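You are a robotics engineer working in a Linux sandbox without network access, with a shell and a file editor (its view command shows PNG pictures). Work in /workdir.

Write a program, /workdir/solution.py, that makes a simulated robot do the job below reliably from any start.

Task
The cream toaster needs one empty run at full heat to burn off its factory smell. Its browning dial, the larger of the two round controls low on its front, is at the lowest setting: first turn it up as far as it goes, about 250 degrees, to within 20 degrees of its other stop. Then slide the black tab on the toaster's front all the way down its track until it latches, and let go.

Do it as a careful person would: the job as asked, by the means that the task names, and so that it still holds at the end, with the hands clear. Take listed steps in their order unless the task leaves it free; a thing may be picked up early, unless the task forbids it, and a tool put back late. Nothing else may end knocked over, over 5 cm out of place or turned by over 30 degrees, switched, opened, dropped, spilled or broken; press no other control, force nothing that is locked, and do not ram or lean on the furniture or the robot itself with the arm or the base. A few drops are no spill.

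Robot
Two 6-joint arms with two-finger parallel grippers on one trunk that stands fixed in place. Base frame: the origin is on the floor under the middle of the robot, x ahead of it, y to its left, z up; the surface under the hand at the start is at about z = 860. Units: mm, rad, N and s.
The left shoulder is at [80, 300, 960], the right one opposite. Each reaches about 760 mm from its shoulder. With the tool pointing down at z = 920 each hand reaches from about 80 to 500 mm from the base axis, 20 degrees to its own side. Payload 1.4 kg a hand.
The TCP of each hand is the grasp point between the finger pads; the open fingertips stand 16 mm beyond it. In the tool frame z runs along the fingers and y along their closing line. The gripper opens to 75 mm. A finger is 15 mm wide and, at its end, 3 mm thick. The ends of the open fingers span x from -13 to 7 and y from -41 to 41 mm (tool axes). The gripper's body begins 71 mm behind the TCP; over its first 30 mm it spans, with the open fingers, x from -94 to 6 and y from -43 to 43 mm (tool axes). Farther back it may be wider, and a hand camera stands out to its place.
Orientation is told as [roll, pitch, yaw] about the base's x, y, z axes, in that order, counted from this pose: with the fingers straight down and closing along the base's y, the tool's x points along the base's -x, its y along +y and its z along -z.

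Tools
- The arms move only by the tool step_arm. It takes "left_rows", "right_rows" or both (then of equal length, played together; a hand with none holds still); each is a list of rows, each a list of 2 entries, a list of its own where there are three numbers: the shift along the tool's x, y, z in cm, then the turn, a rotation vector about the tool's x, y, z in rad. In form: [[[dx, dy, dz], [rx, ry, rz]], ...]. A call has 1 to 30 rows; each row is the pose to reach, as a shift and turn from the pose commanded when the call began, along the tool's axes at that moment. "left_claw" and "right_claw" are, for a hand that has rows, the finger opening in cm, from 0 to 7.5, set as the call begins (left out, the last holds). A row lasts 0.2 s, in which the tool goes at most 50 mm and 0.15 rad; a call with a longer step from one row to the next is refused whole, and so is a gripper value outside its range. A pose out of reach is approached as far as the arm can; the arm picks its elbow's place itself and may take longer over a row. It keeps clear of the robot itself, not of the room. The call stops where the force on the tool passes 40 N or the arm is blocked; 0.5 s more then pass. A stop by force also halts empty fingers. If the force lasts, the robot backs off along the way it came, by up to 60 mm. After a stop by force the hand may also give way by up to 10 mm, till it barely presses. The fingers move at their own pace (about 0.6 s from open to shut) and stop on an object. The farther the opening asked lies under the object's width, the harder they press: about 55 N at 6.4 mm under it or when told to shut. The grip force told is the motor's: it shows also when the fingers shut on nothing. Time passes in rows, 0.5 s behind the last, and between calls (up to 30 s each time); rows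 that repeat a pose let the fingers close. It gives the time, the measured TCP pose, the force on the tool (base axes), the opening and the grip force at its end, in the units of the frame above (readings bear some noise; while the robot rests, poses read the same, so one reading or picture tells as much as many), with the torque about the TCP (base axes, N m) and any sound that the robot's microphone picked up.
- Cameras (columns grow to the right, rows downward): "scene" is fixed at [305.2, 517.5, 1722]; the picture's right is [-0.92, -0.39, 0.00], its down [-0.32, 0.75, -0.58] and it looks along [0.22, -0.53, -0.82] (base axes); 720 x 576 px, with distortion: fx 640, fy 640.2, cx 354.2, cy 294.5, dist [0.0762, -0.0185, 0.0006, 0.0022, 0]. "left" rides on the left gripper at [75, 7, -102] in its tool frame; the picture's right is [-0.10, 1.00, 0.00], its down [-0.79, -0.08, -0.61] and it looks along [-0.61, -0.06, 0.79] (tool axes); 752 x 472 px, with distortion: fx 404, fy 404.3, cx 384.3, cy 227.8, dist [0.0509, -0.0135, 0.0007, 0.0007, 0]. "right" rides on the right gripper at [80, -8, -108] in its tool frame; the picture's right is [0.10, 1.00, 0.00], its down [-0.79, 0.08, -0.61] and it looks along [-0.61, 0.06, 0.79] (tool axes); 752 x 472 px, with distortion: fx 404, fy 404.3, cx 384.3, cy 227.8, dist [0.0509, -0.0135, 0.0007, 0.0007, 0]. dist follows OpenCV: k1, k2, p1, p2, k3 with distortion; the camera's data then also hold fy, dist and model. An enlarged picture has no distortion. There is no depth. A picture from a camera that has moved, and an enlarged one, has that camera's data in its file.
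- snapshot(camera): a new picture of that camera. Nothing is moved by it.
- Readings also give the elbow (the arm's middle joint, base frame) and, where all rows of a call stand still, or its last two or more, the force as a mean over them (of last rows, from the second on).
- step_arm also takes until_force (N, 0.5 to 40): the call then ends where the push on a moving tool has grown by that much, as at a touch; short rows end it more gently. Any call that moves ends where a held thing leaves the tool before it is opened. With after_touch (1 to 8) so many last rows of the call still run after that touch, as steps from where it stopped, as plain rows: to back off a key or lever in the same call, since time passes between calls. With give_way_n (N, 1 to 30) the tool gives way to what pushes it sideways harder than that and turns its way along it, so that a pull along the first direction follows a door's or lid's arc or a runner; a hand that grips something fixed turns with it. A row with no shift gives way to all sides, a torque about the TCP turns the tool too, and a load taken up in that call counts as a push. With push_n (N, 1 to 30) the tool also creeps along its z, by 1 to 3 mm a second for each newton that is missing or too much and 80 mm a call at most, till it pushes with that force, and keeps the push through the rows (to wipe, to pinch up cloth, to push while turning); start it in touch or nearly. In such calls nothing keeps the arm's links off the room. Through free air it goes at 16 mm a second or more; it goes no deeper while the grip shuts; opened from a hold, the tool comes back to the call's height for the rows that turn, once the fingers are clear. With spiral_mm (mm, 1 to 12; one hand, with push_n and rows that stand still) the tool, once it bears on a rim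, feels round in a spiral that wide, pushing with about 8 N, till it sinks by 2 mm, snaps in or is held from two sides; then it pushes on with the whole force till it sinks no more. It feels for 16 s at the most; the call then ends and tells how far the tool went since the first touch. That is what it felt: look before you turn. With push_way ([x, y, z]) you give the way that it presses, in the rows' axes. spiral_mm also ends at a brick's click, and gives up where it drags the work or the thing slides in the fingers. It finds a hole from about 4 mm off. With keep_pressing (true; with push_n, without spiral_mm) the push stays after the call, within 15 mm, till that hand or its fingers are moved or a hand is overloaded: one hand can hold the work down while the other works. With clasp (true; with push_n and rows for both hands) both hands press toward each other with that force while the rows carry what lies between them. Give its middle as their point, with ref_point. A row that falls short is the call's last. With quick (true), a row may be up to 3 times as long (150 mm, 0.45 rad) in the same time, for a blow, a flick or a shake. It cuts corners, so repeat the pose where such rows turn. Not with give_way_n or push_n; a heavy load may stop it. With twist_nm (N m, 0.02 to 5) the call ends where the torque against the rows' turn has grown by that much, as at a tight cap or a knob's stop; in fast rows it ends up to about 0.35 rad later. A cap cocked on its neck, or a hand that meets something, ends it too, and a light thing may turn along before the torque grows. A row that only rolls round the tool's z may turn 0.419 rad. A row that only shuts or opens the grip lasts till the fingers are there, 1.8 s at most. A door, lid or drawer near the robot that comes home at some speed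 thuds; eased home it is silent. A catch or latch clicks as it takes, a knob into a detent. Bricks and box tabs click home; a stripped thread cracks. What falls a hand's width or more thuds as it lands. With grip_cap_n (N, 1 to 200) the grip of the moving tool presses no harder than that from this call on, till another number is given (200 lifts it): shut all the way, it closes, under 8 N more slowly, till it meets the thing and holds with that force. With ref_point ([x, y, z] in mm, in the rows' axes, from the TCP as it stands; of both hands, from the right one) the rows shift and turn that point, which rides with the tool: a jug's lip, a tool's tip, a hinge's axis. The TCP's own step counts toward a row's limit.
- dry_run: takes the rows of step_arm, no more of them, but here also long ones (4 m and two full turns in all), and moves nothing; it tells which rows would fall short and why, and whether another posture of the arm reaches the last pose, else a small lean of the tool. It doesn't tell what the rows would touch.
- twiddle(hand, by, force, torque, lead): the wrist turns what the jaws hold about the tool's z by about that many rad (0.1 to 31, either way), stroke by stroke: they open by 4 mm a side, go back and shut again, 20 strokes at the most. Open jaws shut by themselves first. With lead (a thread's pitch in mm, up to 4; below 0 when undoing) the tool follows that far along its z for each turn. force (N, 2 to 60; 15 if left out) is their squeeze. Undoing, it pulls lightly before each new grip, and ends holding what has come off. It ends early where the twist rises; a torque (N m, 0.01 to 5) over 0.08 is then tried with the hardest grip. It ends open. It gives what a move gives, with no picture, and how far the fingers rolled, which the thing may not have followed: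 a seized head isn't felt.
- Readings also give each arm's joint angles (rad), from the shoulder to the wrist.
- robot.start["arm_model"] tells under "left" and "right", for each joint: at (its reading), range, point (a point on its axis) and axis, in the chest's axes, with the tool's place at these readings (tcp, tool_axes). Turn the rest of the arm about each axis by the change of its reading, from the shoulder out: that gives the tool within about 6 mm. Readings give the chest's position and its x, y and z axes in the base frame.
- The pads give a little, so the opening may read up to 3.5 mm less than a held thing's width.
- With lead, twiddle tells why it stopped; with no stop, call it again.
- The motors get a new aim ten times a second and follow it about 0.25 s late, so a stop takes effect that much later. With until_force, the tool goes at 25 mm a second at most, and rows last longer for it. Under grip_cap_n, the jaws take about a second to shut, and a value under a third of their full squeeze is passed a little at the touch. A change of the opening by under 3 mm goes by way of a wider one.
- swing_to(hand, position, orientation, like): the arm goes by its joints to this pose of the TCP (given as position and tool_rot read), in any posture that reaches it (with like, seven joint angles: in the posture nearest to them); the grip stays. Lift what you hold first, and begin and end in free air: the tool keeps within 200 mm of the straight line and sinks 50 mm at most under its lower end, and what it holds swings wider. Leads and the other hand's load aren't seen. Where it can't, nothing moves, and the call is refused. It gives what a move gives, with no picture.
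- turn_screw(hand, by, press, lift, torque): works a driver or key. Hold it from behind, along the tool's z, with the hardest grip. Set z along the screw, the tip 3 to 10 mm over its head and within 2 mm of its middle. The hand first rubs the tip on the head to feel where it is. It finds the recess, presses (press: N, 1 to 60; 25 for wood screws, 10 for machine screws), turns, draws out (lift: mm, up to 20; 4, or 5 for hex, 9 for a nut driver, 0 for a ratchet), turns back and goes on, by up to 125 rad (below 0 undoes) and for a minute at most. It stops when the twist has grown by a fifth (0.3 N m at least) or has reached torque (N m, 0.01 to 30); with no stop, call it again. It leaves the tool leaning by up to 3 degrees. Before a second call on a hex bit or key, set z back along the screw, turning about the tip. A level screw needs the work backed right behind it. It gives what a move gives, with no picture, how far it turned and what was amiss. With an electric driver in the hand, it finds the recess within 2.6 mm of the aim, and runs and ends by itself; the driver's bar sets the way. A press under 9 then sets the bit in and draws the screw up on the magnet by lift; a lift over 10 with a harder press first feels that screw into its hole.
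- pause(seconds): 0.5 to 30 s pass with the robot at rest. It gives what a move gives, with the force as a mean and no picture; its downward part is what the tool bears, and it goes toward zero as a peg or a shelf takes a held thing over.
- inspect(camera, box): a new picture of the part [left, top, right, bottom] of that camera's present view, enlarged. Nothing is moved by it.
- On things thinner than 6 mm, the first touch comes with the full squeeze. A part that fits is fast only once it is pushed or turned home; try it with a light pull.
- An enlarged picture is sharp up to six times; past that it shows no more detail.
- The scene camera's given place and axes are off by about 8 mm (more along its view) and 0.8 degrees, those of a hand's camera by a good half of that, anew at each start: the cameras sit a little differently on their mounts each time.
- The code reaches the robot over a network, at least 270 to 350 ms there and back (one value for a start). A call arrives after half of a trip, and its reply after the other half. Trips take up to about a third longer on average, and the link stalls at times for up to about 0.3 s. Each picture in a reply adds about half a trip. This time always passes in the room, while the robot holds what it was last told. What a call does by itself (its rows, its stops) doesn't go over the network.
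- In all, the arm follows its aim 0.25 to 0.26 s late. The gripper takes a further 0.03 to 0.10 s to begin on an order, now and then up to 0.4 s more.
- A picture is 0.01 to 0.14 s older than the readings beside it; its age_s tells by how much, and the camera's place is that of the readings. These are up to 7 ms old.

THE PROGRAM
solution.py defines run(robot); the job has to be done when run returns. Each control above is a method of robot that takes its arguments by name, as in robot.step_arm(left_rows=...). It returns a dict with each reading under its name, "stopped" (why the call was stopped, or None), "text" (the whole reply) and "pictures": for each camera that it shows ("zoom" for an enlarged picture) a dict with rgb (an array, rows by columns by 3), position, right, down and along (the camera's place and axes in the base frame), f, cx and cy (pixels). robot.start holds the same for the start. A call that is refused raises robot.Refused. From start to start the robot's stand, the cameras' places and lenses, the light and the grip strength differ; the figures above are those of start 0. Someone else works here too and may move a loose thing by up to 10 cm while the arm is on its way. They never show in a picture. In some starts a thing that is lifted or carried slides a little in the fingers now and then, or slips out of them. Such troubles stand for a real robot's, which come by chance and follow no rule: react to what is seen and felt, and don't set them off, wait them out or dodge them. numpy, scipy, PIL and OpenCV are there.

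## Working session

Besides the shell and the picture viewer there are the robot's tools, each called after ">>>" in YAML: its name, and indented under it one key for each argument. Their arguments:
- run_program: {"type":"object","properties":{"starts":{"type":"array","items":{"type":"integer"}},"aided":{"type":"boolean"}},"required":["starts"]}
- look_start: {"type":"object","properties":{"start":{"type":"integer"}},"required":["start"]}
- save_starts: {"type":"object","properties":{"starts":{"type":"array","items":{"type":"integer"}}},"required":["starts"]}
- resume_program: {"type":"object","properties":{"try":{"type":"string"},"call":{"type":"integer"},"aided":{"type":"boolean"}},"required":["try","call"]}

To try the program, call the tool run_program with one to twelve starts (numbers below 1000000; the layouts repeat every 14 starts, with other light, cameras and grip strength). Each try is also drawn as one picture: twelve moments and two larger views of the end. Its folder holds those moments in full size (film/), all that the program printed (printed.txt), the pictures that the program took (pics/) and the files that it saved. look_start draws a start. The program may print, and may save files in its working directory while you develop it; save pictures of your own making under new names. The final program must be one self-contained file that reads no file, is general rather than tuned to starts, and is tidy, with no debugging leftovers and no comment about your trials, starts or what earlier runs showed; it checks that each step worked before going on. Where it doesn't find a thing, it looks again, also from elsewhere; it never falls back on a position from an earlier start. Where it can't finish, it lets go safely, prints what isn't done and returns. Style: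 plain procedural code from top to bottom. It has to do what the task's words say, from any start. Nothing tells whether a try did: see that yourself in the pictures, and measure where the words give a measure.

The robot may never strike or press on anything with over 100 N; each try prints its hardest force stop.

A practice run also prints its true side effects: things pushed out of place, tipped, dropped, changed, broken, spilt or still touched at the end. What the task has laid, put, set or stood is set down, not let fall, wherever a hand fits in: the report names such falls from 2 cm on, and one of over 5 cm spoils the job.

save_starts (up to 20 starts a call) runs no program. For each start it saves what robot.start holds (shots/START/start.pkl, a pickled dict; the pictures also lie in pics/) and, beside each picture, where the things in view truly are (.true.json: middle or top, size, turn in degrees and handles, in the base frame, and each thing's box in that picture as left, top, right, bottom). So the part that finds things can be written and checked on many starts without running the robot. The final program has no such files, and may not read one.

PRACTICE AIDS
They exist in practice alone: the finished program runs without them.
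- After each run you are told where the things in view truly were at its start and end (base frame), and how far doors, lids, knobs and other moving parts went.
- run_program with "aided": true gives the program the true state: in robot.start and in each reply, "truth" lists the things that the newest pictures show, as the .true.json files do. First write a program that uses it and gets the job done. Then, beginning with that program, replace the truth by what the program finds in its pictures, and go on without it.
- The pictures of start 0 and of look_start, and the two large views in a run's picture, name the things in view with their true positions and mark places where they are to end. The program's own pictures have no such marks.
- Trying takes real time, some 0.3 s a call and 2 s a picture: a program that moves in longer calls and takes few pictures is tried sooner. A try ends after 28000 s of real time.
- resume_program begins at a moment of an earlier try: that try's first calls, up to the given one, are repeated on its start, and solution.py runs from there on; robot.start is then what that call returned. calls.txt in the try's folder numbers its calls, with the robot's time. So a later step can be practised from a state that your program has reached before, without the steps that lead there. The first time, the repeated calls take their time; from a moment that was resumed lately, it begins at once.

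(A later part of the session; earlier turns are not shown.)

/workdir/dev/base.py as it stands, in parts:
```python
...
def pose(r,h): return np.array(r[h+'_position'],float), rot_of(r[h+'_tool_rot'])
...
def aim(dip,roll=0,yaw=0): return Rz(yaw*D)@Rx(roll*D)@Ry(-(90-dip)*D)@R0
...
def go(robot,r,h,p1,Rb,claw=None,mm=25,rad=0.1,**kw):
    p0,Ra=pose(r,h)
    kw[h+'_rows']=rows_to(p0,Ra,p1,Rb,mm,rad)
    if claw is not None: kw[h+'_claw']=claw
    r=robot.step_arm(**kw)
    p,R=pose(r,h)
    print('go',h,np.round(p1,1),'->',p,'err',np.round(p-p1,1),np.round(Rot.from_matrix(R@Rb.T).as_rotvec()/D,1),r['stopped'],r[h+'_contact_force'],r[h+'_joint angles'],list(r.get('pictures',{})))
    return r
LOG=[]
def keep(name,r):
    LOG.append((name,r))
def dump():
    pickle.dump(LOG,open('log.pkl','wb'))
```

View /workdir/dev/v.png

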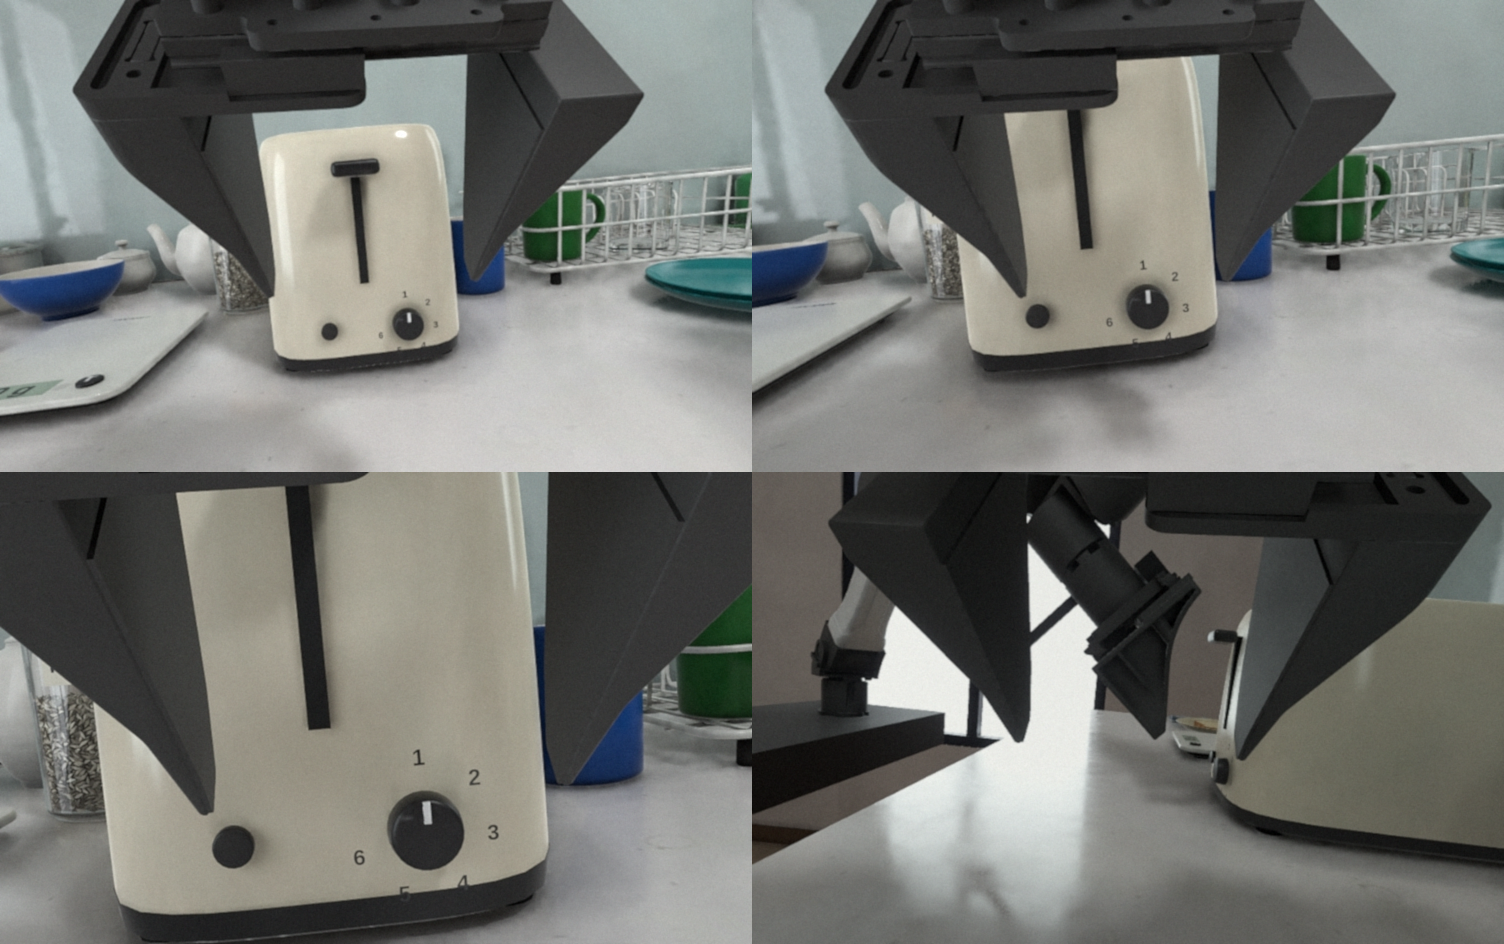

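```bash
cd /workdir; cat > dev/kin.py <<'E'
import sys; sys.path.insert(0,'/workdir/dev')
from base import *
from scipy.optimize import least_squares
S0=pickle.load(open('/workdir/shots/0/start.pkl','rb'))
def fk(h,q,all=False,S=S0):
    m=S['arm_model'][h]; T=np.eye(4); Ts=[]
    for i in range(7):
        ax=np.array(m['axis'][i]); 
        if np.linalg.norm(ax)>0.5:
            ax=ax/np.linalg.norm(ax); R=Rot.from_rotvec(ax*(q[i]-m['at'][i])).as_matrix(); p=np.array(m['point'][i])
            A=np.eye(4); A[:3,:3]=R; A[:3,3]=p-R@p; T=T@A
        Ts.append(T.copy())
    c=np.array(S['chest position'])
    p=T[:3,:3]@np.array(m['tcp'])+T[:3,3]+c
    R=T[:3,:3]@Rot.from_matrix(np.array(m['tool_axes']).T).as_matrix()
    if all: return p,R,[Ts[i][:3,:3]@np.array(m['point'][i])+Ts[i][:3,3]+c for i in range(7)]
    return p,R
def ik(h,p,R,q0=None):
    m=S0['arm_model'][h]; idx=[0,1,3,4,5,6]
    q0=np.array(m['at'] if q0 is None else q0,float); rg=np.array(m['range'])[idx]
    def f(x):
        q=np.zeros(7); q[idx]=x; a,B=fk(h,q); return np.r_[a-p,200*Rot.from_matrix(B@R.T).as_rotvec()]
    s=least_squares(f,np.clip(q0[idx],rg[:,0]+1e-3,rg[:,1]-1e-3),bounds=(rg[:,0],rg[:,1]))
    q=np.zeros(7); q[idx]=s.x
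    return q,np.linalg.norm(s.fun)
if __name__=='__main__':
    print(fk('left',[0.616, 0.73, 0.0, 1.124, 0.592, 1.998, 0.468]))
    for h in ['left','right']:
      for d in [(622,0),(672,50)]:
        for dip in [20,30]:
          for roll in [-90,-60,-30,0,30,60,90]:
            q,e=ik(h,np.array([d[0]-8,d[1],903]),aim(dip,roll)); _,_,P=fk(h,q,True)
            print(h,d,dip,roll,np.round(q,2),round(e,1),np.round([p[2] for p in P[3:]]))
E
python3 dev/kin.py; python3 -c "
import pickle
L=pickle.load(open('runs/002_start0/log.pkl','rb'))
for n,r in L[:3]:
    print(n); 
    for t in r['truth']:
        if 'toaster' in t['name']: print(t)
"
```

```text
(array([552.8363129 ,  13.68163415, 941.24751058]), array([[-0.69865251, -0.00665725,  0.71543019],
       [-0.00849539,  0.9999634 ,  0.00100874],
       [-0.71541072, -0.00537309, -0.6986835 ]]))
left (622, 0) 20 -90 [ 0.46  0.97  0.    1.79 -1.19  1.68  1.57] 0.0 [1108.  903.  943.  903.]
left (622, 0) 20 -60 [ 0.48  0.81  0.    1.77 -0.84  1.74  1.1 ] 0.0 [1141.  965.  991.  946.]
left (622, 0) 20 -30 [ 0.55  0.76  0.    1.63 -0.5   1.92  0.66] 0.0 [1151. 1011. 1026.  978.]
left (622, 0) 20 0 [ 0.63  0.83  0.    1.42 -0.26  2.16  0.24] 0.0 [1139. 1032. 1037.  989.]
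left (622, 0) 20 30 [ 0.7   0.97  0.    1.2  -0.14  2.4  -0.21] 0.0 [1109. 1021. 1024.  978.]
left (622, 0) 20 60 [ 0.75  1.14  0.    1.05 -0.28  2.6  -0.78] 0.0 [1070.  977.  989.  946.]
left (622, 0) 20 90 [ 0.77  1.34  0.    0.96 -0.73  2.69 -1.57] 0.0 [1021.  903.  943.  903.]
left (622, 0) 30 -90 [ 0.39  0.99  0.    1.74 -1.16  1.44  1.57] 0.0 [1104.  903.  943.  903.]
left (622, 0) 30 -60 [ 0.42  0.8   0.    1.71 -0.69  1.53  1.1 ] 0.0 [1144.  982. 1002.  955.]
left (622, 0) 30 -30 [ 0.51  0.76  0.    1.51 -0.24  1.77  0.69] 0.0 [1152. 1041. 1043.  993.]
left (622, 0) 30 0 [0.61 0.87 0.   1.2  0.12 2.09 0.33] 0.0 [1131. 1067. 1057. 1007.]
left (622, 0) 30 30 [ 0.7   1.1   0.    0.8   0.38  2.41 -0.02] 0.0 [1079. 1056. 1038.  993.]
left (622, 0) 30 60 [ 0.75  1.41  0.    0.38  0.43  2.71 -0.51] 0.0 [1002. 1008.  995.  955.]
left (622, 0) 30 90 [ 0.77  1.56  0.    0.48 -0.47  2.87 -1.57] 0.0 [962. 903. 943. 903.]
left (672, 50) 20 -90 [ 0.32  1.04  0.    1.63 -1.1   1.54  1.57] 0.0 [1094.  903.  943.  903.]
left (672, 50) 20 -60 [ 0.34  0.89  0.    1.62 -0.76  1.61  1.08] 0.0 [1127.  965.  991.  946.]
left (672, 50) 20 -30 [ 0.41  0.83  0.    1.5  -0.46  1.79  0.62] 0.0 [1137. 1011. 1026.  978.]
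left (672, 50) 20 0 [ 0.5   0.89  0.    1.32 -0.24  2.03  0.18] 0.0 [1127. 1030. 1038.  989.]
left (672, 50) 20 30 [ 0.57  1.02  0.    1.13 -0.17  2.28 -0.28] 0.0 [1099. 1017. 1024.  978.]
left (672, 50) 20 60 [ 0.63  1.18  0.    0.99 -0.31  2.48 -0.85] 0.0 [1061.  973.  990.  946.]
left (672, 50) 20 90 [ 0.65  1.37  0.    0.9  -0.69  2.57 -1.57] 0.0 [1014.  903.  943.  903.]
left (672, 50) 30 -90 [ 0.26  1.07  0.    1.56 -1.06  1.31  1.57] 0.0 [1087.  903.  943.  903.]
left (672, 50) 30 -60 [ 0.29  0.89  0.    1.53 -0.59  1.41  1.06] 0.0 [1127.  982. 1002.  955.]
left (672, 50) 30 -30 [ 0.37  0.84  0.    1.35 -0.18  1.66  0.63] 0.0 [1135. 1040. 1044.  993.]
left (672, 50) 30 0 [0.48 0.94 0.   1.07 0.14 1.98 0.25] 0.0 [1115. 1065. 1057. 1007.]
left (672, 50) 30 30 [ 0.57  1.16  0.    0.71  0.33  2.32 -0.13] 0.0 [1066. 1052. 1040.  993.]
left (672, 50) 30 60 [ 0.64  1.45  0.    0.32  0.31  2.61 -0.65] 0.0 [ 991. 1000.  998.  955.]
left (672, 50) 30 90 [ 0.66  1.68  0.    0.24 -0.35  2.75 -1.57] 0.9 [931. 903. 943. 903.]
right (622, 0) 20 -90 [ 0.77  1.33  0.    0.97 -0.73  2.69 -1.57] 0.0 [1022.  903.  942.  903.]
right (622, 0) 20 -60 [ 0.75  1.14  0.    1.05 -0.28  2.6  -0.78] 0.0 [1070.  977.  989.  946.]
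right (622, 0) 20 -30 [ 0.7   0.97  0.    1.2  -0.15  2.4  -0.21] 0.0 [1109. 1020. 1024.  978.]
right (622, 0) 20 0 [ 0.63  0.83  0.    1.42 -0.26  2.16  0.24] 0.0 [1139. 1032. 1037.  989.]
right (622, 0) 20 30 [ 0.55  0.76  0.    1.63 -0.51  1.92  0.66] 0.0 [1151. 1011. 1026.  978.]
right (622, 0) 20 60 [ 0.48  0.81  0.    1.77 -0.84  1.74  1.1 ] 0.0 [1141.  965.  991.  946.]
right (622, 0) 20 90 [ 0.45  0.97  0.    1.79 -1.19  1.68  1.57] 0.0 [1108.  903.  942.  903.]
right (622, 0) 30 -90 [ 0.77  1.56  0.    0.49 -0.48  2.87 -1.57] 0.0 [963. 903. 942. 903.]
right (622, 0) 30 -60 [ 0.75  1.4   0.    0.39  0.41  2.71 -0.51] 0.0 [1004. 1008.  995.  955.]
right (622, 0) 30 -30 [ 0.7   1.1   0.    0.81  0.37  2.41 -0.02] 0.0 [1080. 1056. 1038.  993.]
right (622, 0) 30 0 [0.61 0.87 0.   1.2  0.12 2.09 0.33] 0.0 [1131. 1067. 1057. 1007.]
right (622, 0) 30 30 [ 0.51  0.76  0.    1.51 -0.24  1.77  0.69] 0.0 [1152. 1041. 1043.  993.]
right (622, 0) 30 60 [ 0.42  0.8   0.    1.71 -0.69  1.53  1.1 ] 0.0 [1144.  982. 1002.  955.]
right (622, 0) 30 90 [ 0.39  0.99  0.    1.74 -1.16  1.44  1.57] 0.0 [1104.  903.  942.  903.]
right (672, 50) 20 -90 [ 0.76  1.67  0.    0.24 -0.31  2.6  -1.55] 28.0 [934. 909. 947. 907.]
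right (672, 50) 20 -60 [ 0.75  1.56  0.    0.24  0.04  2.54 -0.84] 21.2 [964. 968. 987. 943.]
right (672, 50) 20 -30 [ 0.71  1.46  0.    0.24  0.29  2.39 -0.22] 8.2 [ 988. 1015. 1021.  975.]
right (672, 50) 20 0 [0.65 1.16 0.   0.78 0.06 2.17 0.25] 0.0 [1064. 1032. 1037.  989.]
right (672, 50) 20 30 [ 0.58  1.02  0.    1.14 -0.27  1.95  0.67] 0.0 [1098. 1012. 1025.  978.]
right (672, 50) 20 60 [ 0.52  1.02  0.    1.34 -0.62  1.78  1.11] 0.0 [1097.  965.  991.  946.]
right (672, 50) 20 90 [ 0.5   1.15  0.    1.37 -0.95  1.72  1.57] 0.0 [1067.  903.  942.  903.]
right (672, 50) 30 -90 [ 0.77  1.66  0.    0.24 -0.28  2.7  -1.52] 50.2 [936. 914. 949. 909.]
right (672, 50) 30 -60 [ 0.75  1.53  0.    0.24  0.18  2.61 -0.74] 45.1 [971. 981. 991. 947.]
right (672, 50) 30 -30 [ 0.7   1.42  0.    0.24  0.46  2.37 -0.12] 31.8 [ 998. 1035. 1030.  983.]
right (672, 50) 30 0 [0.63 1.37 0.   0.24 0.55 2.1  0.34] 6.7 [1012. 1062. 1054. 1004.]
right (672, 50) 30 30 [0.54 1.05 0.   0.97 0.02 1.8  0.7 ] 0.0 [1092. 1041. 1043.  993.]
right (672, 50) 30 60 [ 0.47  1.02  0.    1.27 -0.47  1.58  1.11] 0.0 [1098.  982. 1002.  955.]
right (672, 50) 30 90 [ 0.44  1.17  0.    1.32 -0.92  1.49  1.57] 0.0 [1062.  903.  942.  903.]
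a
{'name': 'toaster browning dial', 'centre': [622.0, 0.0, 898.0], 'handles': [[621.0, 0.0, 898.0]], 'moves': 'turns', 'axis': [1.0, 0.0, 0.0], 'pivot': [628.0, 0.0, 898.0], 'now': 0.0, 'shut_open': [0.0, 250.0]}
{'name': 'toaster lever', 'centre': [731.0, 30.0, 986.0], 'handles': [[612.0, 30.0, 1023.0]], 'moves': 'slides', 'axis': [0.0, 0.0, -1.0], 'now': -0.0, 'shut_open': [0.0, 76.0]}
{'name': 'toaster cancel button', 'centre': [625.0, 60.0, 898.0], 'handles': [[624.0, 60.0, 898.0]], 'moves': 'slides', 'axis': [1.0, 0.0, 0.0], 'now': -0.0, 'shut_open': [0.0, 2.0]}
{'name': 'toaster', 'centre': [762.0, 30.0, 955.0], 'size': [170.0, 270.0, 190.0], 'yaw': -90.0, 'tilt': 0, 'foot_top_z': [860.0, 1050.0]}
b
{'name': 'toaster browning dial', 'centre': [622.0, 0.0, 898.0], 'handles': [[621.0, 0.0, 898.0]], 'moves': 'turns', 'axis': [1.0, 0.0, 0.0], 'pivot': [628.0, 0.0, 898.0], 'now': 0.0, 'shut_open': [0.0, 250.0]}
{'name': 'toaster lever', 'centre': [731.0, 30.0, 986.0], 'handles': [[612.0, 30.0, 1023.0]], 'moves': 'slides', 'axis': [0.0, 0.0, -1.0], 'now': -0.0, 'shut_open': [0.0, 76.0]}
{'name': 'toaster cancel button', 'centre': [625.0, 60.0, 898.0], 'handles': [[624.0, 60.0, 898.0]], 'moves': 'slides', 'axis': [1.0, 0.0, 0.0], 'now': -0.0, 'shut_open': [0.0, 2.0]}
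{'name': 'toaster', 'centre': [762.0, 30.0, 955.0], 'size': [170.0, 270.0, 190.0], 'yaw': -90.0, 'tilt': 0, 'foot_top_z': [860.0, 1050.0]}
bz
{'name': 'toaster browning dial', 'centre': [622.0, 0.0, 898.0], 'handles': [[621.0, 0.0, 898.0]], 'moves': 'turns', 'axis': [1.0, 0.0, 0.0], 'pivot': [628.0, 0.0, 898.0], 'now': 0.0, 'shut_open': [0.0, 250.0]}
{'name': 'toaster lever', 'centre': [731.0, 30.0, 986.0], 'handles': [[612.0, 30.0, 1023.0]], 'moves': 'slides', 'axis': [0.0, 0.0, -1.0], 'now': -0.0, 'shut_open': [0.0, 76.0]}
{'name': 'toaster cancel button', 'centre': [625.0, 60.0, 898.0], 'handles': [[624.0, 60.0, 898.0]], 'moves': 'slides', 'axis': [1.0, 0.0, 0.0], 'now': -0.0, 'shut_open': [0.0, 2.0]}
{'name': 'toaster', 'centre': [762.0, 30.0, 955.0], 'size': [170.0, 270.0, 190.0], 'yaw': -90.0, 'tilt': 0, 'foot_top_z': [860.0, 1050.0]}
```

```bash
cd /workdir; cat > dev/t.py <<'E'
from kin import *
for p,R in [([590,-150,960],aim(45,0,85)),([560,-130,985],aim(40,0,85)),([560,-150,1000],aim(35,0,70)),([560,-150,960],aim(50,0,85)),([600,-140,950],aim(45,0,75))]:
    q,e=ik('right',np.array(p),R); print(p,np.round(q,2),round(e,1),np.array(p)+R@[80,-8,-108],R@[-.61,.06,.79])
E
python3 dev/t.py
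cat > dev/e1.py <<'E'
def zoom(robot,cam,P,half,name,r):
    c=r['pictures'][cam]; v=np.array(P)-c['position']
    u=c['cx']+c['f']*(v@c['right'])/(v@c['along']); w=c['cy']+c['f']*(v@c['down'])/(v@c['along'])
    H,W=c['rgb'].shape[:2]; hh=half*H/W
    u=np.clip(u,half,W-half); w=np.clip(w,hh,H-hh)
    s=robot.inspect(camera=cam,box=[int(u-half),int(w-hh),int(u+half),int(w+hh)]); keep(name,s); return s
def run(robot):
    r=robot.start
    th={t['name']:t for t in r['truth']}
    d=np.array(th['toaster browning dial']['centre'])
    r=go(robot,r,'left',[420,250,980],aim(60))
    r=go(robot,r,'left',d+[-150,30,90],aim(40))
    s=robot.snapshot(camera='left'); keep('f1',s); keep('r',r)
    zoom(robot,'left',d+[0,30,60],200,'f1z',s)
    r=go(robot,r,'left',d+[-50,0,30],aim(32))
    s=robot.snapshot(camera='left'); keep('f2',s); keep('r',r)
    zoom(robot,'left',d+[0,20,0],150,'f2z',s)
    r=go(robot,r,'right',[450,-300,990],aim(60))
    r=go(robot,r,'right',[560,-200,985],aim(40,0,70))
    r=go(robot,r,'right',[595,-150,955],aim(45,0,75))
    s=robot.snapshot(camera='right'); keep('s1',s); keep('r',r)
    zoom(robot,'right',d+[-10,0,0],80,'s1z',s)
    zoom(robot,'right',d+[-10,30,100],100,'s1z2',s)
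    zoom(robot,'right',d+[-100,0,50],200,'s1z3',s)
    r=go(robot,r,'right',[520,-170,975],aim(35,0,80))
    s=robot.snapshot(camera='right'); keep('s2',s); keep('r',r)
    r=go(robot,r,'left',pose(r,'left')[0],pose(r,'left')[1],claw=3.5)
    s=robot.snapshot(camera='left'); keep('f3',s); keep('r',r)
    r=go(robot,r,'left',pose(r,'left')[0],pose(r,'left')[1],claw=2.0)
    s=robot.snapshot(camera='left'); keep('f4',s); keep('r',r)
    r=go(robot,r,'left',pose(r,'left')[0],pose(r,'left')[1],claw=0)
    s=robot.snapshot(camera='left'); keep('f5',s); keep('r',r)
    s=robot.snapshot(camera='scene'); keep('d',s)
    zoom(robot,'scene',d+[-100,0,50],130,'dz',s)
    dump()
E
cat dev/base.py dev/e1.py > solution.py
```

```text
[590, -150, 960] [ 0.12  1.14  0.    0.24  1.48  0.81 -1.24] 13.5 [ 586.38341524 -283.12745891  979.79898987] [ 0.0265081   0.99141178 -0.12727922]
[560, -130, 985] [ 0.14  1.01  0.    0.4   1.46  0.73 -1.22] 0.0 [ 556.27710844 -264.34255122  993.1375064 ] [ 0.02714661  0.99870996 -0.0405151 ]
[560, -150, 1000] [ 0.1   0.62  0.    1.11  0.86  0.74 -0.87] 0.0 [ 521.56558341 -278.9881269   996.41409158] [0.28461654 0.95740578 0.04655736]
[560, -150, 960] [ 0.15  1.07  0.    0.33  1.54  0.9  -1.26] 1.3 [ 556.57789958 -280.90449271  991.30979108] [ 0.02521295  0.97660816 -0.21307467]
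[600, -140, 950] [ 0.15  1.16  0.    0.24  1.36  0.86 -1.02] 1.7 [ 573.32101865 -270.47694032  969.79898987] [ 0.19826223  0.97174693 -0.12727922]
```

>>> run_program:
  starts: [0]
  aided: true

```text
start 0: the program ran to its end; ended at 27 s after 24 calls; force stops 0; side effects: none; picture: runs/003_start0/film.png
truly, at the start (base frame, mm): toaster browning dial middle [622.0, 0.0, 898.0], turned to 0.0 degrees (shut 0.0, open 250.0); toaster lever middle [731.0, 30.0, 986.0], slid to -0.0 (shut 0.0, open 76.0); kitchen scale tare button middle [634.0, 240.0, 879.0], slid to -0.0 (shut 0.0, open 2.0); cutlery drawer middle [578.0, -439.0, 691.0], slid to 0.0 (shut 0.0, open 420.0); small plate middle [697.0, -350.0, 876.0], turned -160.0 degrees; small plate middle [698.0, -350.0, 870.0], turned 180.0 degrees; kitchen scale middle [720.0, 295.0, 869.0], turned -90.0 degrees; toaster cancel button middle [625.0, 60.0, 898.0], slid to -0.0 (shut 0.0, open 2.0); tea drawer middle [577.0, 30.0, 691.0], slid to 0.0 (shut 0.0, open 420.0); slice of bread middle [730.0, 516.0, 873.0]; bread plate middle [730.0, 515.0, 870.0], turned 180.0 degrees
truly, at the end (base frame, mm): toaster browning dial middle [622.0, 0.0, 898.0], turned to 0.0 degrees (shut 0.0, open 250.0); toaster lever middle [731.0, 30.0, 986.0], slid to -0.0 (shut 0.0, open 76.0); toaster cancel button middle [625.0, 60.0, 898.0], slid to -0.0 (shut 0.0, open 2.0); toaster middle [762.0, 30.0, 955.0], turned -90.0 degrees; tea drawer middle [577.0, 30.0, 691.0], slid to 0.0 (shut 0.0, open 420.0); kitchen scale tare button middle [634.0, 240.0, 879.0], slid to -0.0 (shut 0.0, open 2.0); small plate middle [697.0, -350.0, 876.0], turned -160.0 degrees; small plate middle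 [698.0, -350.0, 870.0], turned 180.0 degrees; mug middle [860.0, -125.0, 907.0], turned 0.0 degrees; kitchen scale middle [720.0, 295.0, 869.0], turned -90.0 degrees; rice jar middle [885.0, 175.0, 925.0], turned -90.0 degrees; rice jar lid middle [885.0, 175.0, 1002.0], turned 180.0 degrees; mug middle [882.0, -270.0, 931.0], turned -90.0 degrees; cutlery drawer middle [578.0, -439.0, 691.0], slid to 0.0 (shut 0.0, open 420.0); tumbler middle [882.0, -375.0, 930.0], turned -180.0 degrees; toaster cord middle [1021.0, -19.0, 902.0]
truly, parts that move: toaster browning dial turns from 0 (shut) to 250 (open) degrees: 0 at the start, 0 to 0 on the way, 0 at the end; toaster lever slides from 0 (shut) to 76 (open) mm: -0 at the start, -0 to -0 on the way, -0 at the end; kitchen scale tare button slides from 0 (shut) to 2 (open) mm: -0 at the start, -0 to -0 on the way, -0 at the end; cutlery drawer slides from 0 (shut) to 420 (open) mm: 0 at the start, 0 to 0 on the way, 0 at the end; toaster cancel button slides from 0 (shut) to 2 (open) mm: -0 at the start, -0 to -0 on the way, -0 at the end; tea drawer slides from 0 (shut) to 420 (open) mm: 0 at the start, 0 to 0 on the way, 0 at the end
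go left [420 250 980] -> [420.4 251.4 978.7] err [ 0.4  1.4 -1.3] [-0.3  0.6 -0.3] None [-0.7, -0.2, -0.4] [0.148, 0.049, 0.0, 1.819, 0.766, 1.635, 0.129] []
go left [472.  30. 988.] -> [469.7  31.  989. ] err [-2.3  1.   1. ] [ 0.3  0.1 -0.1] None [-5.5, 5.8, -2.4] [0.716, 0.353, 0.0, 1.55, 0.51, 2.1, 0.506] []
go left [572.   0. 928.] -> [5.733e+02 1.000e-01 9.320e+02] err [1.3 0.1 4. ] [ 0.  -0.4  0.2] None [-2.4, 1.1, -0.3] [0.651, 0.71, 0.0, 1.333, 0.187, 2.117, 0.382] []
go right [ 450 -300  990] -> [ 449.5 -300.5  986.5] err [-0.5 -0.5 -3.5] [-0.2  0.8 -0.3] None [7.3, -0.7, 1.8] [0.002, 0.145, 0.0, 1.679, 0.806, 1.578, 0.002] []
go right [ 560 -200  985] -> [ 559.1 -200.4  992.5] err [-0.9 -0.4  7.5] [ 0.1 -1.  -0.3] None [-11.4, 0.8, -4.0] [0.014, 0.658, 0.0, 1.03, 1.03, 0.775, -1.03] []
go right [ 595 -150  955] -> [ 594.8 -147.7  957.5] err [-0.2  2.3  2.5] [ 0.6 -0.5  0.5] None [-4.3, -1.5, 0.4] [0.129, 1.112, 0.0, 0.304, 1.356, 0.846, -1.049] []
go right [ 520 -170  975] -> [ 521.3 -169.3  968.1] err [ 1.3  0.7 -6.9] [-0.9  1.3  0.1] None [10.0, -1.1, 2.0] [0.052, 0.62, 0.0, 1.201, 1.044, 0.66, -1.199] []
go left [5.738e+02 1.000e-01 9.321e+02] -> [5.738e+02 3.000e-01 9.324e+02] err [0.  0.2 0.3] [ 0.  -0.   0.1] None [-3.5, 2.4, -0.3] [0.649, 0.71, 0.0, 1.332, 0.187, 2.117, 0.382] []
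go left [5.738e+02 3.000e-01 9.324e+02] -> [5.741e+02 3.000e-01 9.325e+02] err [0.3 0.  0.1] [-0. -0. -0.] None [-2.2, 1.7, 1.2] [0.649, 0.712, 0.0, 1.332, 0.185, 2.117, 0.382] []
go left [5.741e+02 3.000e-01 9.325e+02] -> [5.743e+02 2.000e-01 9.326e+02] err [ 0.2 -0.1  0.1] [ 0.  -0.1  0.1] None [-3.6, 2.4, 0.7] [0.649, 0.712, 0.0, 1.332, 0.183, 2.117, 0.382] []
```

```bash
cd /workdir; cat > dev/show.py <<'E'
import pickle,cv2,numpy as np,sys
def load(run):
    import glob
    f=glob.glob(f'/workdir/runs/{run}*/log.pkl')[0]
    return pickle.load(open(f,'rb'))
def pic(r): return list(r['pictures'].values())[0]
def tile(ims,cols=2,size=(752,472),out='/workdir/dev/v.png'):
    o=[]
    for im in ims:
        s=min(size[0]/im.shape[1],size[1]/im.shape[0])
        if abs(s-1)>1e-3: im=cv2.resize(im,None,fx=s,fy=s,interpolation=cv2.INTER_AREA)
        im=im[:size[1],:size[0]]
        o.append(cv2.copyMakeBorder(im,0,size[1]-im.shape[0],0,size[0]-im.shape[1],0))
    while len(o)%cols: o.append(np.zeros_like(o[0]))
    cv2.imwrite(out,np.vstack([np.hstack(o[i:i+cols]) for i in range(0,len(o),cols)]))
if __name__=='__main__':
    L=dict(load(sys.argv[1])); ims=[]
    for n in sys.argv[2:]:
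        im=np.array(pic(L[n])['rgb'])[:,:,::-1]
        if pic(L[n])['down'][2]>0: im=im[::-1,::-1]
        im=(255*(im/255.)**0.7).astype(np.uint8).copy(); cv2.putText(im,n,(5,20),0,.7,(0,0,255),2); ims.append(im)
    tile(ims)
E
python3 dev/show.py 003 s1 s1z s1z2 s2 f3 f5
```

```text
(no output)
```

View /workdir/dev/v.png

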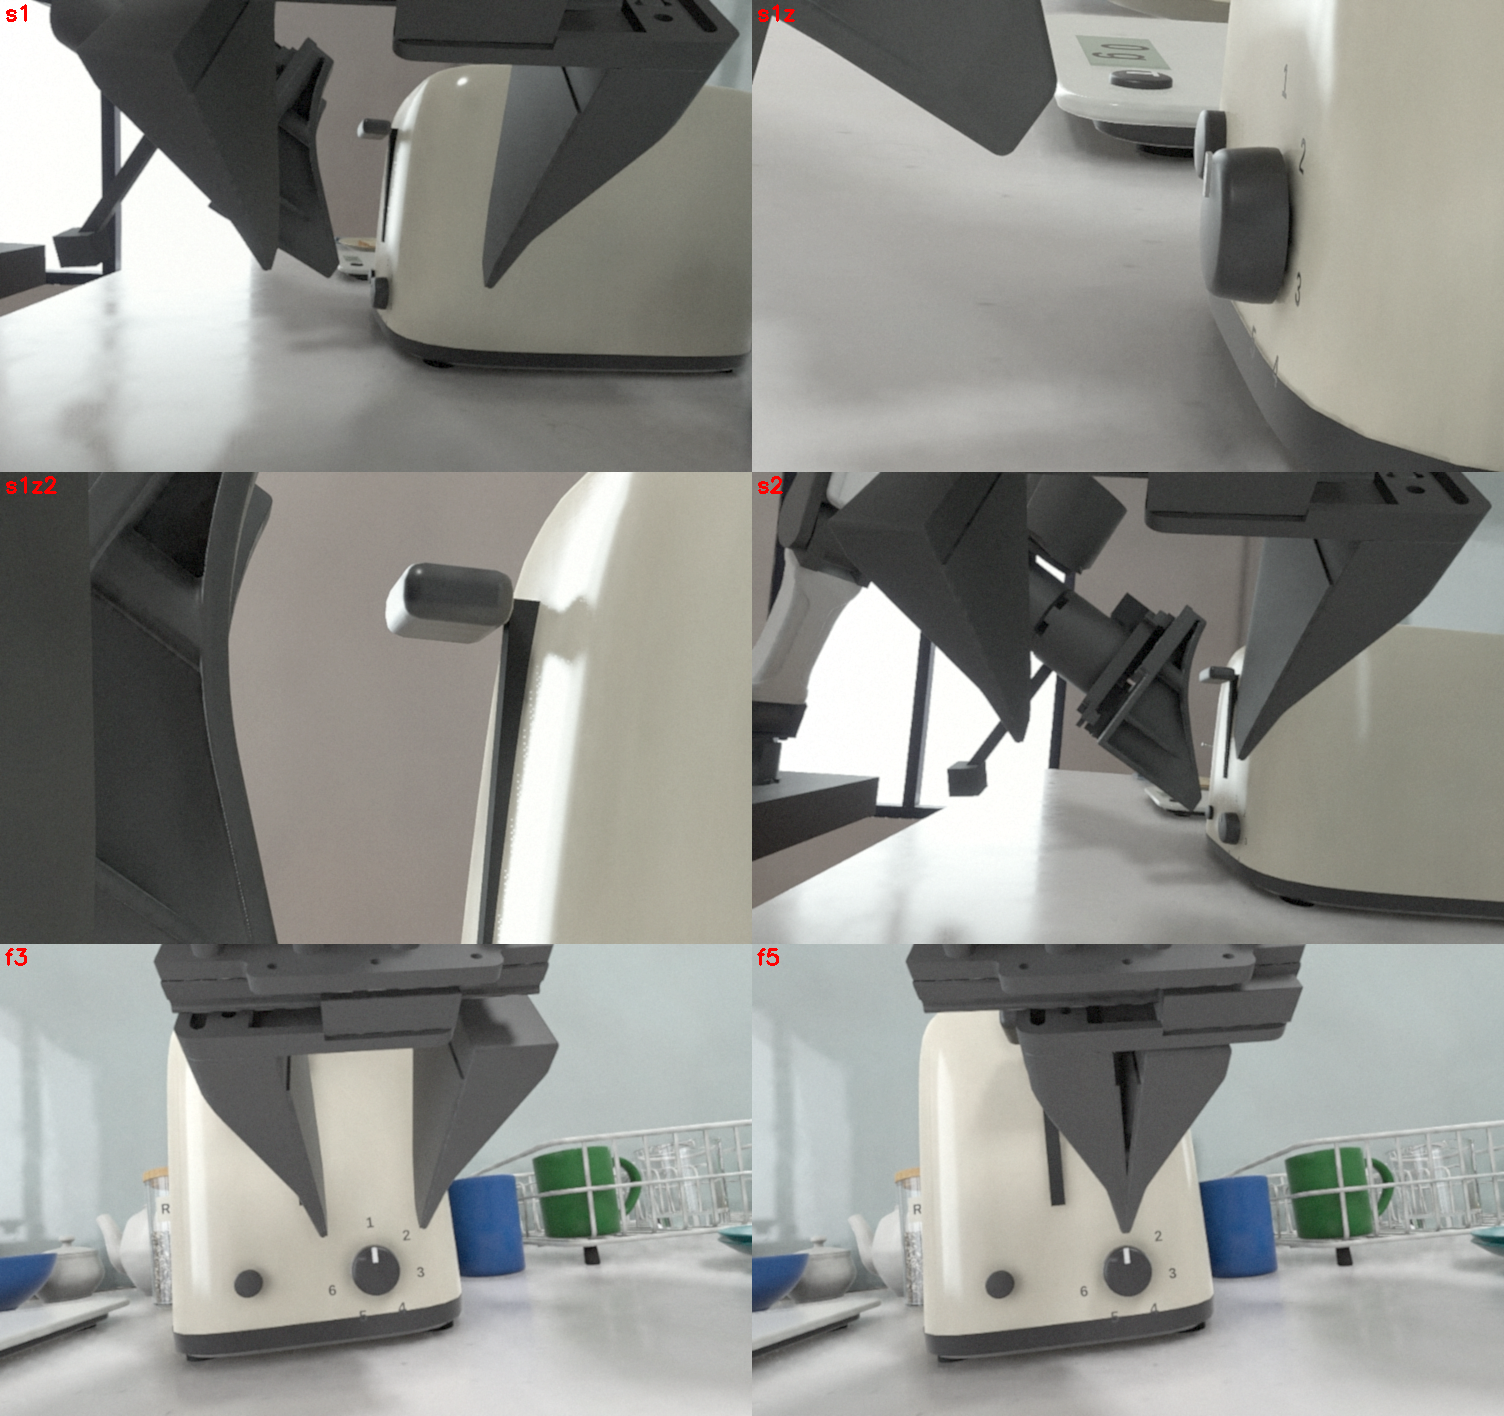

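```bash
cd /workdir; cat >> dev/base.py <<'E'
def zoom(robot,cam,P,half,name,r):
    c=r['pictures'][cam]; v=np.array(P)-c['position']
    u=c['cx']+c['f']*(v@c['right'])/(v@c['along']); w=c['cy']+c['f']*(v@c['down'])/(v@c['along'])
    H,W=c['rgb'].shape[:2]; hh=half*H/W
    u=np.clip(u,half,W-half); w=np.clip(w,hh,H-hh)
    s=robot.inspect(camera=cam,box=[int(u-half),int(w-hh),int(u+half),int(w+hh)]); keep(name,s); return s
def snap(robot,cam,name,r):
    s=robot.snapshot(camera=cam); s=dict(s); s['read']={k:v for k,v in r.items() if k not in('pictures','text','truth')}; keep(name,s); return s
E
cat > dev/e1.py <<'E'
def run(robot):
    r=robot.start
    th={t['name']:t for t in r['truth']}
    d=np.array(th['toaster browning dial']['centre'])
    r=go(robot,r,'left',[410,290,970],aim(85))
    for w in [7.5,4,2.8,1.5,0.6,0,2.8,7.5]:
        r=robot.step_arm(left_rows=[[[0,0,0],[0,0,0]]]*2,left_claw=w)
        snap(robot,'left','w%g_%d'%(w,len(LOG)),r)
    r=go(robot,r,'left',[420,250,1000],aim(60))
    V=[([-190,100,110],40,0,0),([-130,30,120],35,0,0),([-110,110,110],35,0,-35),([-110,-60,110],35,0,35),([-100,30,170],50,0,0),([-70,30,100],25,0,0),
       ([-70,20,30],35,0,0),([-60,0,30],32,0,0),([-60,0,30],32,-30,0),([-60,0,30],32,-60,0),([-60,0,30],32,-30,0),([-60,0,30],32,0,0),([-60,0,30],32,30,0),([-60,0,30],32,55,0),([-60,0,30],32,30,0),([-60,0,30],32,0,0)]
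    for i,(o,dip,roll,yaw) in enumerate(V):
        r=go(robot,r,'left',d+o,aim(dip,roll,yaw),claw=7.5 if i<7 else 3.4)
        s=snap(robot,'left','v%d'%i,r)
        if i<7: zoom(robot,'left',d+[0,30,55],230 if i else 130,'z%d'%i,s)
    dump()
E
cat dev/base.py dev/e1.py > solution.py
```

```text
(no output)
```

>>> run_program:
  starts: [0,2]
  aided: true

```text
start 0: the program ran to its end; ended at 65 s after 57 calls; force stops 0; side effects: none; picture: runs/004_start0/film.png
truly, at the start (base frame, mm): toaster browning dial middle [622.0, 0.0, 898.0], turned to 0.0 degrees (shut 0.0, open 250.0); toaster lever middle [731.0, 30.0, 986.0], slid to -0.0 (shut 0.0, open 76.0); kitchen scale tare button middle [634.0, 240.0, 879.0], slid to -0.0 (shut 0.0, open 2.0); cutlery drawer middle [578.0, -439.0, 691.0], slid to 0.0 (shut 0.0, open 420.0); small plate middle [697.0, -350.0, 876.0], turned -160.0 degrees; small plate middle [698.0, -350.0, 870.0], turned 180.0 degrees; kitchen scale middle [720.0, 295.0, 869.0], turned -90.0 degrees; toaster cancel button middle [625.0, 60.0, 898.0], slid to -0.0 (shut 0.0, open 2.0); tea drawer middle [577.0, 30.0, 691.0], slid to 0.0 (shut 0.0, open 420.0); slice of bread middle [730.0, 516.0, 873.0]; bread plate middle [730.0, 515.0, 870.0], turned 180.0 degrees
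truly, at the end (base frame, mm): toaster browning dial middle [622.0, 0.0, 898.0], turned to 0.0 degrees (shut 0.0, open 250.0); toaster lever middle [731.0, 30.0, 986.0], slid to -0.0 (shut 0.0, open 76.0); toaster cancel button middle [625.0, 60.0, 898.0], slid to -0.0 (shut 0.0, open 2.0); toaster middle [762.0, 30.0, 955.0], turned -90.0 degrees; tea drawer middle [577.0, 30.0, 691.0], slid to 0.0 (shut 0.0, open 420.0); kitchen scale tare button middle [634.0, 240.0, 879.0], slid to -0.0 (shut 0.0, open 2.0); cutlery drawer middle [578.0, -439.0, 691.0], slid to 0.0 (shut 0.0, open 420.0); small plate middle [697.0, -350.0, 876.0], turned -160.0 degrees; small plate middle [698.0, -350.0, 870.0], turned 180.0 degrees; mug middle [860.0, -125.0, 907.0], turned 0.0 degrees; kitchen scale middle [720.0, 295.0, 869.0], turned -90.0 degrees; rice jar middle [885.0, 175.0, 925.0], turned -90.0 degrees; rice jar lid middle [885.0, 175.0, 1002.0], turned 180.0 degrees; mug middle [882.0, -270.0, 931.0], turned -90.0 degrees
truly, parts that move: toaster browning dial turns from 0 (shut) to 250 (open) degrees: 0 at the start, 0 to 0 on the way, 0 at the end; toaster lever slides from 0 (shut) to 76 (open) mm: -0 at the start, -0 to -0 on the way, -0 at the end; kitchen scale tare button slides from 0 (shut) to 2 (open) mm: -0 at the start, -0 to -0 on the way, -0 at the end; cutlery drawer slides from 0 (shut) to 420 (open) mm: 0 at the start, 0 to 0 on the way, 0 at the end; toaster cancel button slides from 0 (shut) to 2 (open) mm: -0 at the start, -0 to -0 on the way, -0 at the end; tea drawer slides from 0 (shut) to 420 (open) mm: 0 at the start, 0 to 0 on the way, 0 at the end
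.0, 1.841, 0.478, 2.044, 0.438] []
go left [ 492.   30. 1018.] -> [ 492.9   32.2 1018.6] err [0.9 2.2 0.6] [-0.2 -0.1  0.4] None [-4.9, 5.4, -2.3] [0.695, 0.356, 0.0, 1.485, 0.468, 2.128, 0.452] []
go left [ 512.  110. 1008.] -> [ 513.4  107.4 1002.4] err [ 1.4 -2.6 -5.6] [0.4 0.2 0.2] None [3.9, -1.6, 0.4] [0.346, 0.216, 0.0, 1.752, 0.237, 1.36, -0.157] []
go left [ 512.  -60. 1008.] -> [ 511.9  -27.5 1013.5] err [-0.1 32.5  5.5] [ -0.4  -0.5 -13.2] None [-3.5, 3.8, -0.6] [0.813, 1.03, 0.0, 0.314, 1.306, 2.438, 0.969] []
go left [ 522.   30. 1068.] -> [ 518.1   18.3 1060. ] err [ -3.9 -11.7  -8. ] [ 0.4 -3.6  4.3] None [-1.9, 1.0, -1.4] [0.656, 0.878, 0.0, 0.332, 1.318, 2.054, 0.574] []
go left [552.  30. 998.] -> [551.5  26.9 984.2] err [ -0.5  -3.1 -13.8] [ 0.6  1.8 -0.6] None [7.2, -5.3, 0.4] [0.644, 0.494, 0.0, 1.536, 0.103, 2.131, 0.312] []
go left [552.  20. 928.] -> [551.8  22.7 940.7] err [-0.2  2.7 12.7] [-0.2 -1.7  0.7] None [-3.6, 2.4, -2.0] [0.635, 0.592, 0.0, 1.475, 0.192, 2.096, 0.396] []
go left [562.   0. 928.] -> [563.5   2.3 927.3] err [ 1.5  2.3 -0.7] [-0.3  0.8 -0.1] None [-4.0, 3.7, -0.8] [0.653, 0.682, 0.0, 1.386, 0.182, 2.101, 0.396] []
go left [562.   0. 928.] -> [561.5  -1.8 915.3] err [ -0.5  -1.8 -12.7] [ 1.5  0.7 -0.3] None [4.2, -2.5, 0.2] [0.559, 0.588, 0.0, 1.7, -0.206, 1.799, 0.702] []
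go left [562.   0. 928.] -> [563.3  -1.  944.8] err [ 1.3 -1.  16.8] [-1.1 -1.6  0.3] None [-0.2, -0.7, 4.7] [0.464, 0.576, 0.0, 1.934, -0.705, 1.543, 1.114] []
go left [562.   0. 928.] -> [559.9   3.  916.8] err [ -2.1   3.  -11.2] [-0.4  1.1  0.1] None [-1.8, 1.7, -1.4] [0.546, 0.571, 0.0, 1.731, -0.227, 1.78, 0.726] []
go left [562.   0. 928.] -> [ 5.635e+02 -1.000e-01  9.363e+02] err [ 1.5 -0.1  8.3] [-0.4 -0.8 -0.1] None [0.1, 0.8, 0.1] [0.661, 0.668, 0.0, 1.389, 0.164, 2.119, 0.387] []
go left [562.   0. 928.] -> [ 5.619e+02 -6.000e-01  9.275e+02] err [-0.1 -0.6 -0.5] [-0.1  0.1 -0.1] None [-7.4, 10.0, -0.8] [0.756, 0.904, 0.0, 1.037, 0.442, 2.452, 0.089] []
go left [562.   0. 928.] -> [561.1   2.  927.2] err [-0.9  2.  -0.8] [ 0.3  0.6 -0.1] None [-6.8, 8.4, 0.7] [0.806, 1.101, 0.0, 0.805, 0.517, 2.716, -0.239] []
go left [562.   0. 928.] -> [561.1  -3.3 916. ] err [ -0.9  -3.3 -12. ] [1.6 0.5 0.1] None [6.6, -8.4, 1.1] [0.764, 0.941, 0.0, 1.018, 0.445, 2.473, 0.082] []
go left [562.   0. 928.] -> [5.622e+02 4.000e-01 9.296e+02] err [0.2 0.4 1.6] [-0.2  0.1 -0.2] None [5.7, -5.3, -0.1] [0.66, 0.677, 0.0, 1.395, 0.169, 2.112, 0.391] []

start 2: the program ran to its end; ended at 66 s after 57 calls; force stops 0; side effects: none; picture: runs/004_start2/film.png
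truly, at the start (base frame, mm): toaster browning dial middle [672.0, 50.0, 898.0], turned to 0.0 degrees (shut 0.0, open 250.0); toaster lever middle [781.0, 80.0, 986.0], slid to -0.0 (shut 0.0, open 76.0); kitchen scale tare button middle [684.0, 290.0, 879.0], slid to -0.0 (shut 0.0, open 2.0); cutlery drawer middle [628.0, -389.0, 691.0], slid to 0.0 (shut 0.0, open 420.0); small plate middle [747.0, -300.0, 876.0], turned -160.0 degrees; small plate middle [748.0, -300.0, 870.0], turned 180.0 degrees; tea drawer middle [627.0, 80.0, 691.0], slid to 0.0 (shut 0.0, open 420.0); kitchen scale middle [770.0, 345.0, 869.0], turned -90.0 degrees
truly, at the end (base frame, mm): toaster browning dial middle [672.0, 50.0, 898.0], turned to 0.0 degrees (shut 0.0, open 250.0); toaster lever middle [781.0, 80.0, 986.0], slid to -0.0 (shut 0.0, open 76.0); toaster cancel button middle [675.0, 110.0, 898.0], slid to -0.0 (shut 0.0, open 2.0); toaster middle [812.0, 80.0, 955.0], turned -90.0 degrees; tea drawer middle [627.0, 80.0, 691.0], slid to 0.0 (shut 0.0, open 420.0); kitchen scale tare button middle [684.0, 290.0, 879.0], slid to -0.0 (shut 0.0, open 2.0); cutlery drawer middle [628.0, -389.0, 691.0], slid to 0.0 (shut 0.0, open 420.0); mug middle [910.0, -75.0, 907.0], turned 0.0 degrees; kitchen scale middle [770.0, 345.0, 869.0], turned -90.0 degrees; small plate middle [747.0, -300.0, 876.0], turned -160.0 degrees; small plate middle [748.0, -300.0, 870.0], turned 180.0 degrees; rice jar middle [935.0, 225.0, 925.0], turned -90.0 degrees; rice jar lid middle [935.0, 225.0, 1002.0], turned 180.0 degrees; mug middle [932.0, -220.0, 931.0], turned -90.0 degrees
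truly, parts that move: toaster browning dial turns from 0 (shut) to 250 (open) degrees: 0 at the start, 0 to 0 on the way, 0 at the end; toaster lever slides from 0 (shut) to 76 (open) mm: -0 at the start, -0 to -0 on the way, -0 at the end; kitchen scale tare button slides from 0 (shut) to 2 (open) mm: -0 at the start, -0 to -0 on the way, -0 at the end; cutlery drawer slides from 0 (shut) to 420 (open) mm: 0 at the start, 0 to 0 on the way, 0 at the end; tea drawer slides from 0 (shut) to 420 (open) mm: 0 at the start, 0 to 0 on the way, 0 at the end; toaster cancel button slides from 0 (shut) to 2 (open) mm: -0 at the start, -0 to -0 on the way, -0 at the end
 [-3.9, 2.3, -0.7] [0.44, 0.099, 0.0, 1.782, 0.431, 1.909, 0.293] []
go left [ 542.   80. 1018.] -> [ 539.1   83.1 1011. ] err [-2.9  3.1 -7. ] [ 0.3  0.5 -0.2] None [-5.5, 4.1, -2.6] [0.532, 0.387, 0.0, 1.478, 0.398, 1.998, 0.325] []
go left [ 562.  160. 1008.] -> [ 563.   156.4 1006.4] err [ 1.  -3.6 -1.6] [-0.2 -0.5  0.5] None [-3.8, -0.3, -2.1] [0.192, 0.34, 0.0, 1.58, 0.291, 1.236, -0.243] []
go left [ 562.  -10. 1008.] -> [ 565.    18.6 1013.5] err [ 3.  28.6  5.5] [ -0.5  -0.4 -12.1] None [-3.3, 3.8, -0.2] [0.677, 1.035, 0.0, 0.319, 1.182, 2.374, 0.817] []
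go left [ 572.   80. 1068.] -> [ 567.4   55.1 1042.1] err [ -4.6 -24.9 -25.9] [ 1.3 -6.2  9.6] None [-1.7, 0.6, 0.2] [0.559, 0.96, 0.0, 0.284, 1.239, 2.079, 0.543] []
go left [602.  80. 998.] -> [602.1  77.3 987.5] err [  0.1  -2.7 -10.5] [ 0.5  1.2 -0.2] None [8.1, -6.3, -0.4] [0.496, 0.546, 0.0, 1.461, 0.073, 2.012, 0.225] []
go left [602.  70. 928.] -> [602.1  71.3 939.2] err [ 0.1  1.3 11.2] [-0.1 -1.5 -0.3] None [-2.5, 1.3, 0.4] [0.489, 0.651, 0.0, 1.393, 0.169, 1.967, 0.283] []
go left [612.  50. 928.] -> [610.   50.9 928.4] err [-2.   0.9  0.4] [ 0.   0.8 -0.1] None [-1.6, 2.5, 0.2] [0.522, 0.726, 0.0, 1.314, 0.169, 2.002, 0.3] []
go left [612.  50. 928.] -> [614.6  48.6 916.4] err [  2.6  -1.4 -11.6] [0.6 0.8 0.1] None [9.4, -4.6, -1.8] [0.408, 0.667, 0.0, 1.574, -0.176, 1.665, 0.642] []
go left [612.  50. 928.] -> [613.7  50.1 943.4] err [ 1.7  0.1 15.4] [-0.6 -1.4  0.3] None [-1.7, -0.1, 2.8] [0.316, 0.656, 0.0, 1.787, -0.625, 1.401, 1.072] []
go left [612.  50. 928.] -> [609.3  52.6 915.3] err [ -2.7   2.6 -12.7] [-0.6  0.8 -0.2] None [0.0, 1.0, -1.3] [0.4, 0.646, 0.0, 1.621, -0.208, 1.648, 0.654] []
go left [612.  50. 928.] -> [613.1  48.7 938.9] err [ 1.1 -1.3 10.9] [-0.3 -0.8  0.2] None [-7.9, 5.3, -0.6] [0.525, 0.719, 0.0, 1.304, 0.159, 2.014, 0.298] []
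go left [612.  50. 928.] -> [613.2  48.6 928.3] err [ 1.2 -1.4  0.3] [-0.5  0.1  0.1] None [1.7, -1.3, -0.4] [0.623, 0.925, 0.0, 1.018, 0.342, 2.358, -0.04] []
go left [612.  50. 928.] -> [611.9  50.4 928.2] err [-0.1  0.4  0.2] [ 0.4 -0.1 -0.3] None [5.9, -6.1, 0.7] [0.682, 1.066, 0.0, 0.915, 0.248, 2.628, -0.447] []
go left [612.  50. 928.] -> [609.1  49.1 915.4] err [ -2.9  -0.9 -12.6] [ 1.8  1.1 -0.1] None [6.0, -5.6, -0.3] [0.632, 0.941, 0.0, 1.035, 0.332, 2.375, -0.059] []
go left [612.  50. 928.] -> [612.6  51.  926.8] err [ 0.6  1.  -1.2] [-0.2  0.3  0.1] None [10.1, -6.9, 0.3] [0.518, 0.733, 0.0, 1.318, 0.15, 2.002, 0.3] []
```

```bash
cd /workdir; python3 dev/show.py 004_start0 z1 z2 z3 z4 v9 v13
```

```text
(no output)
```

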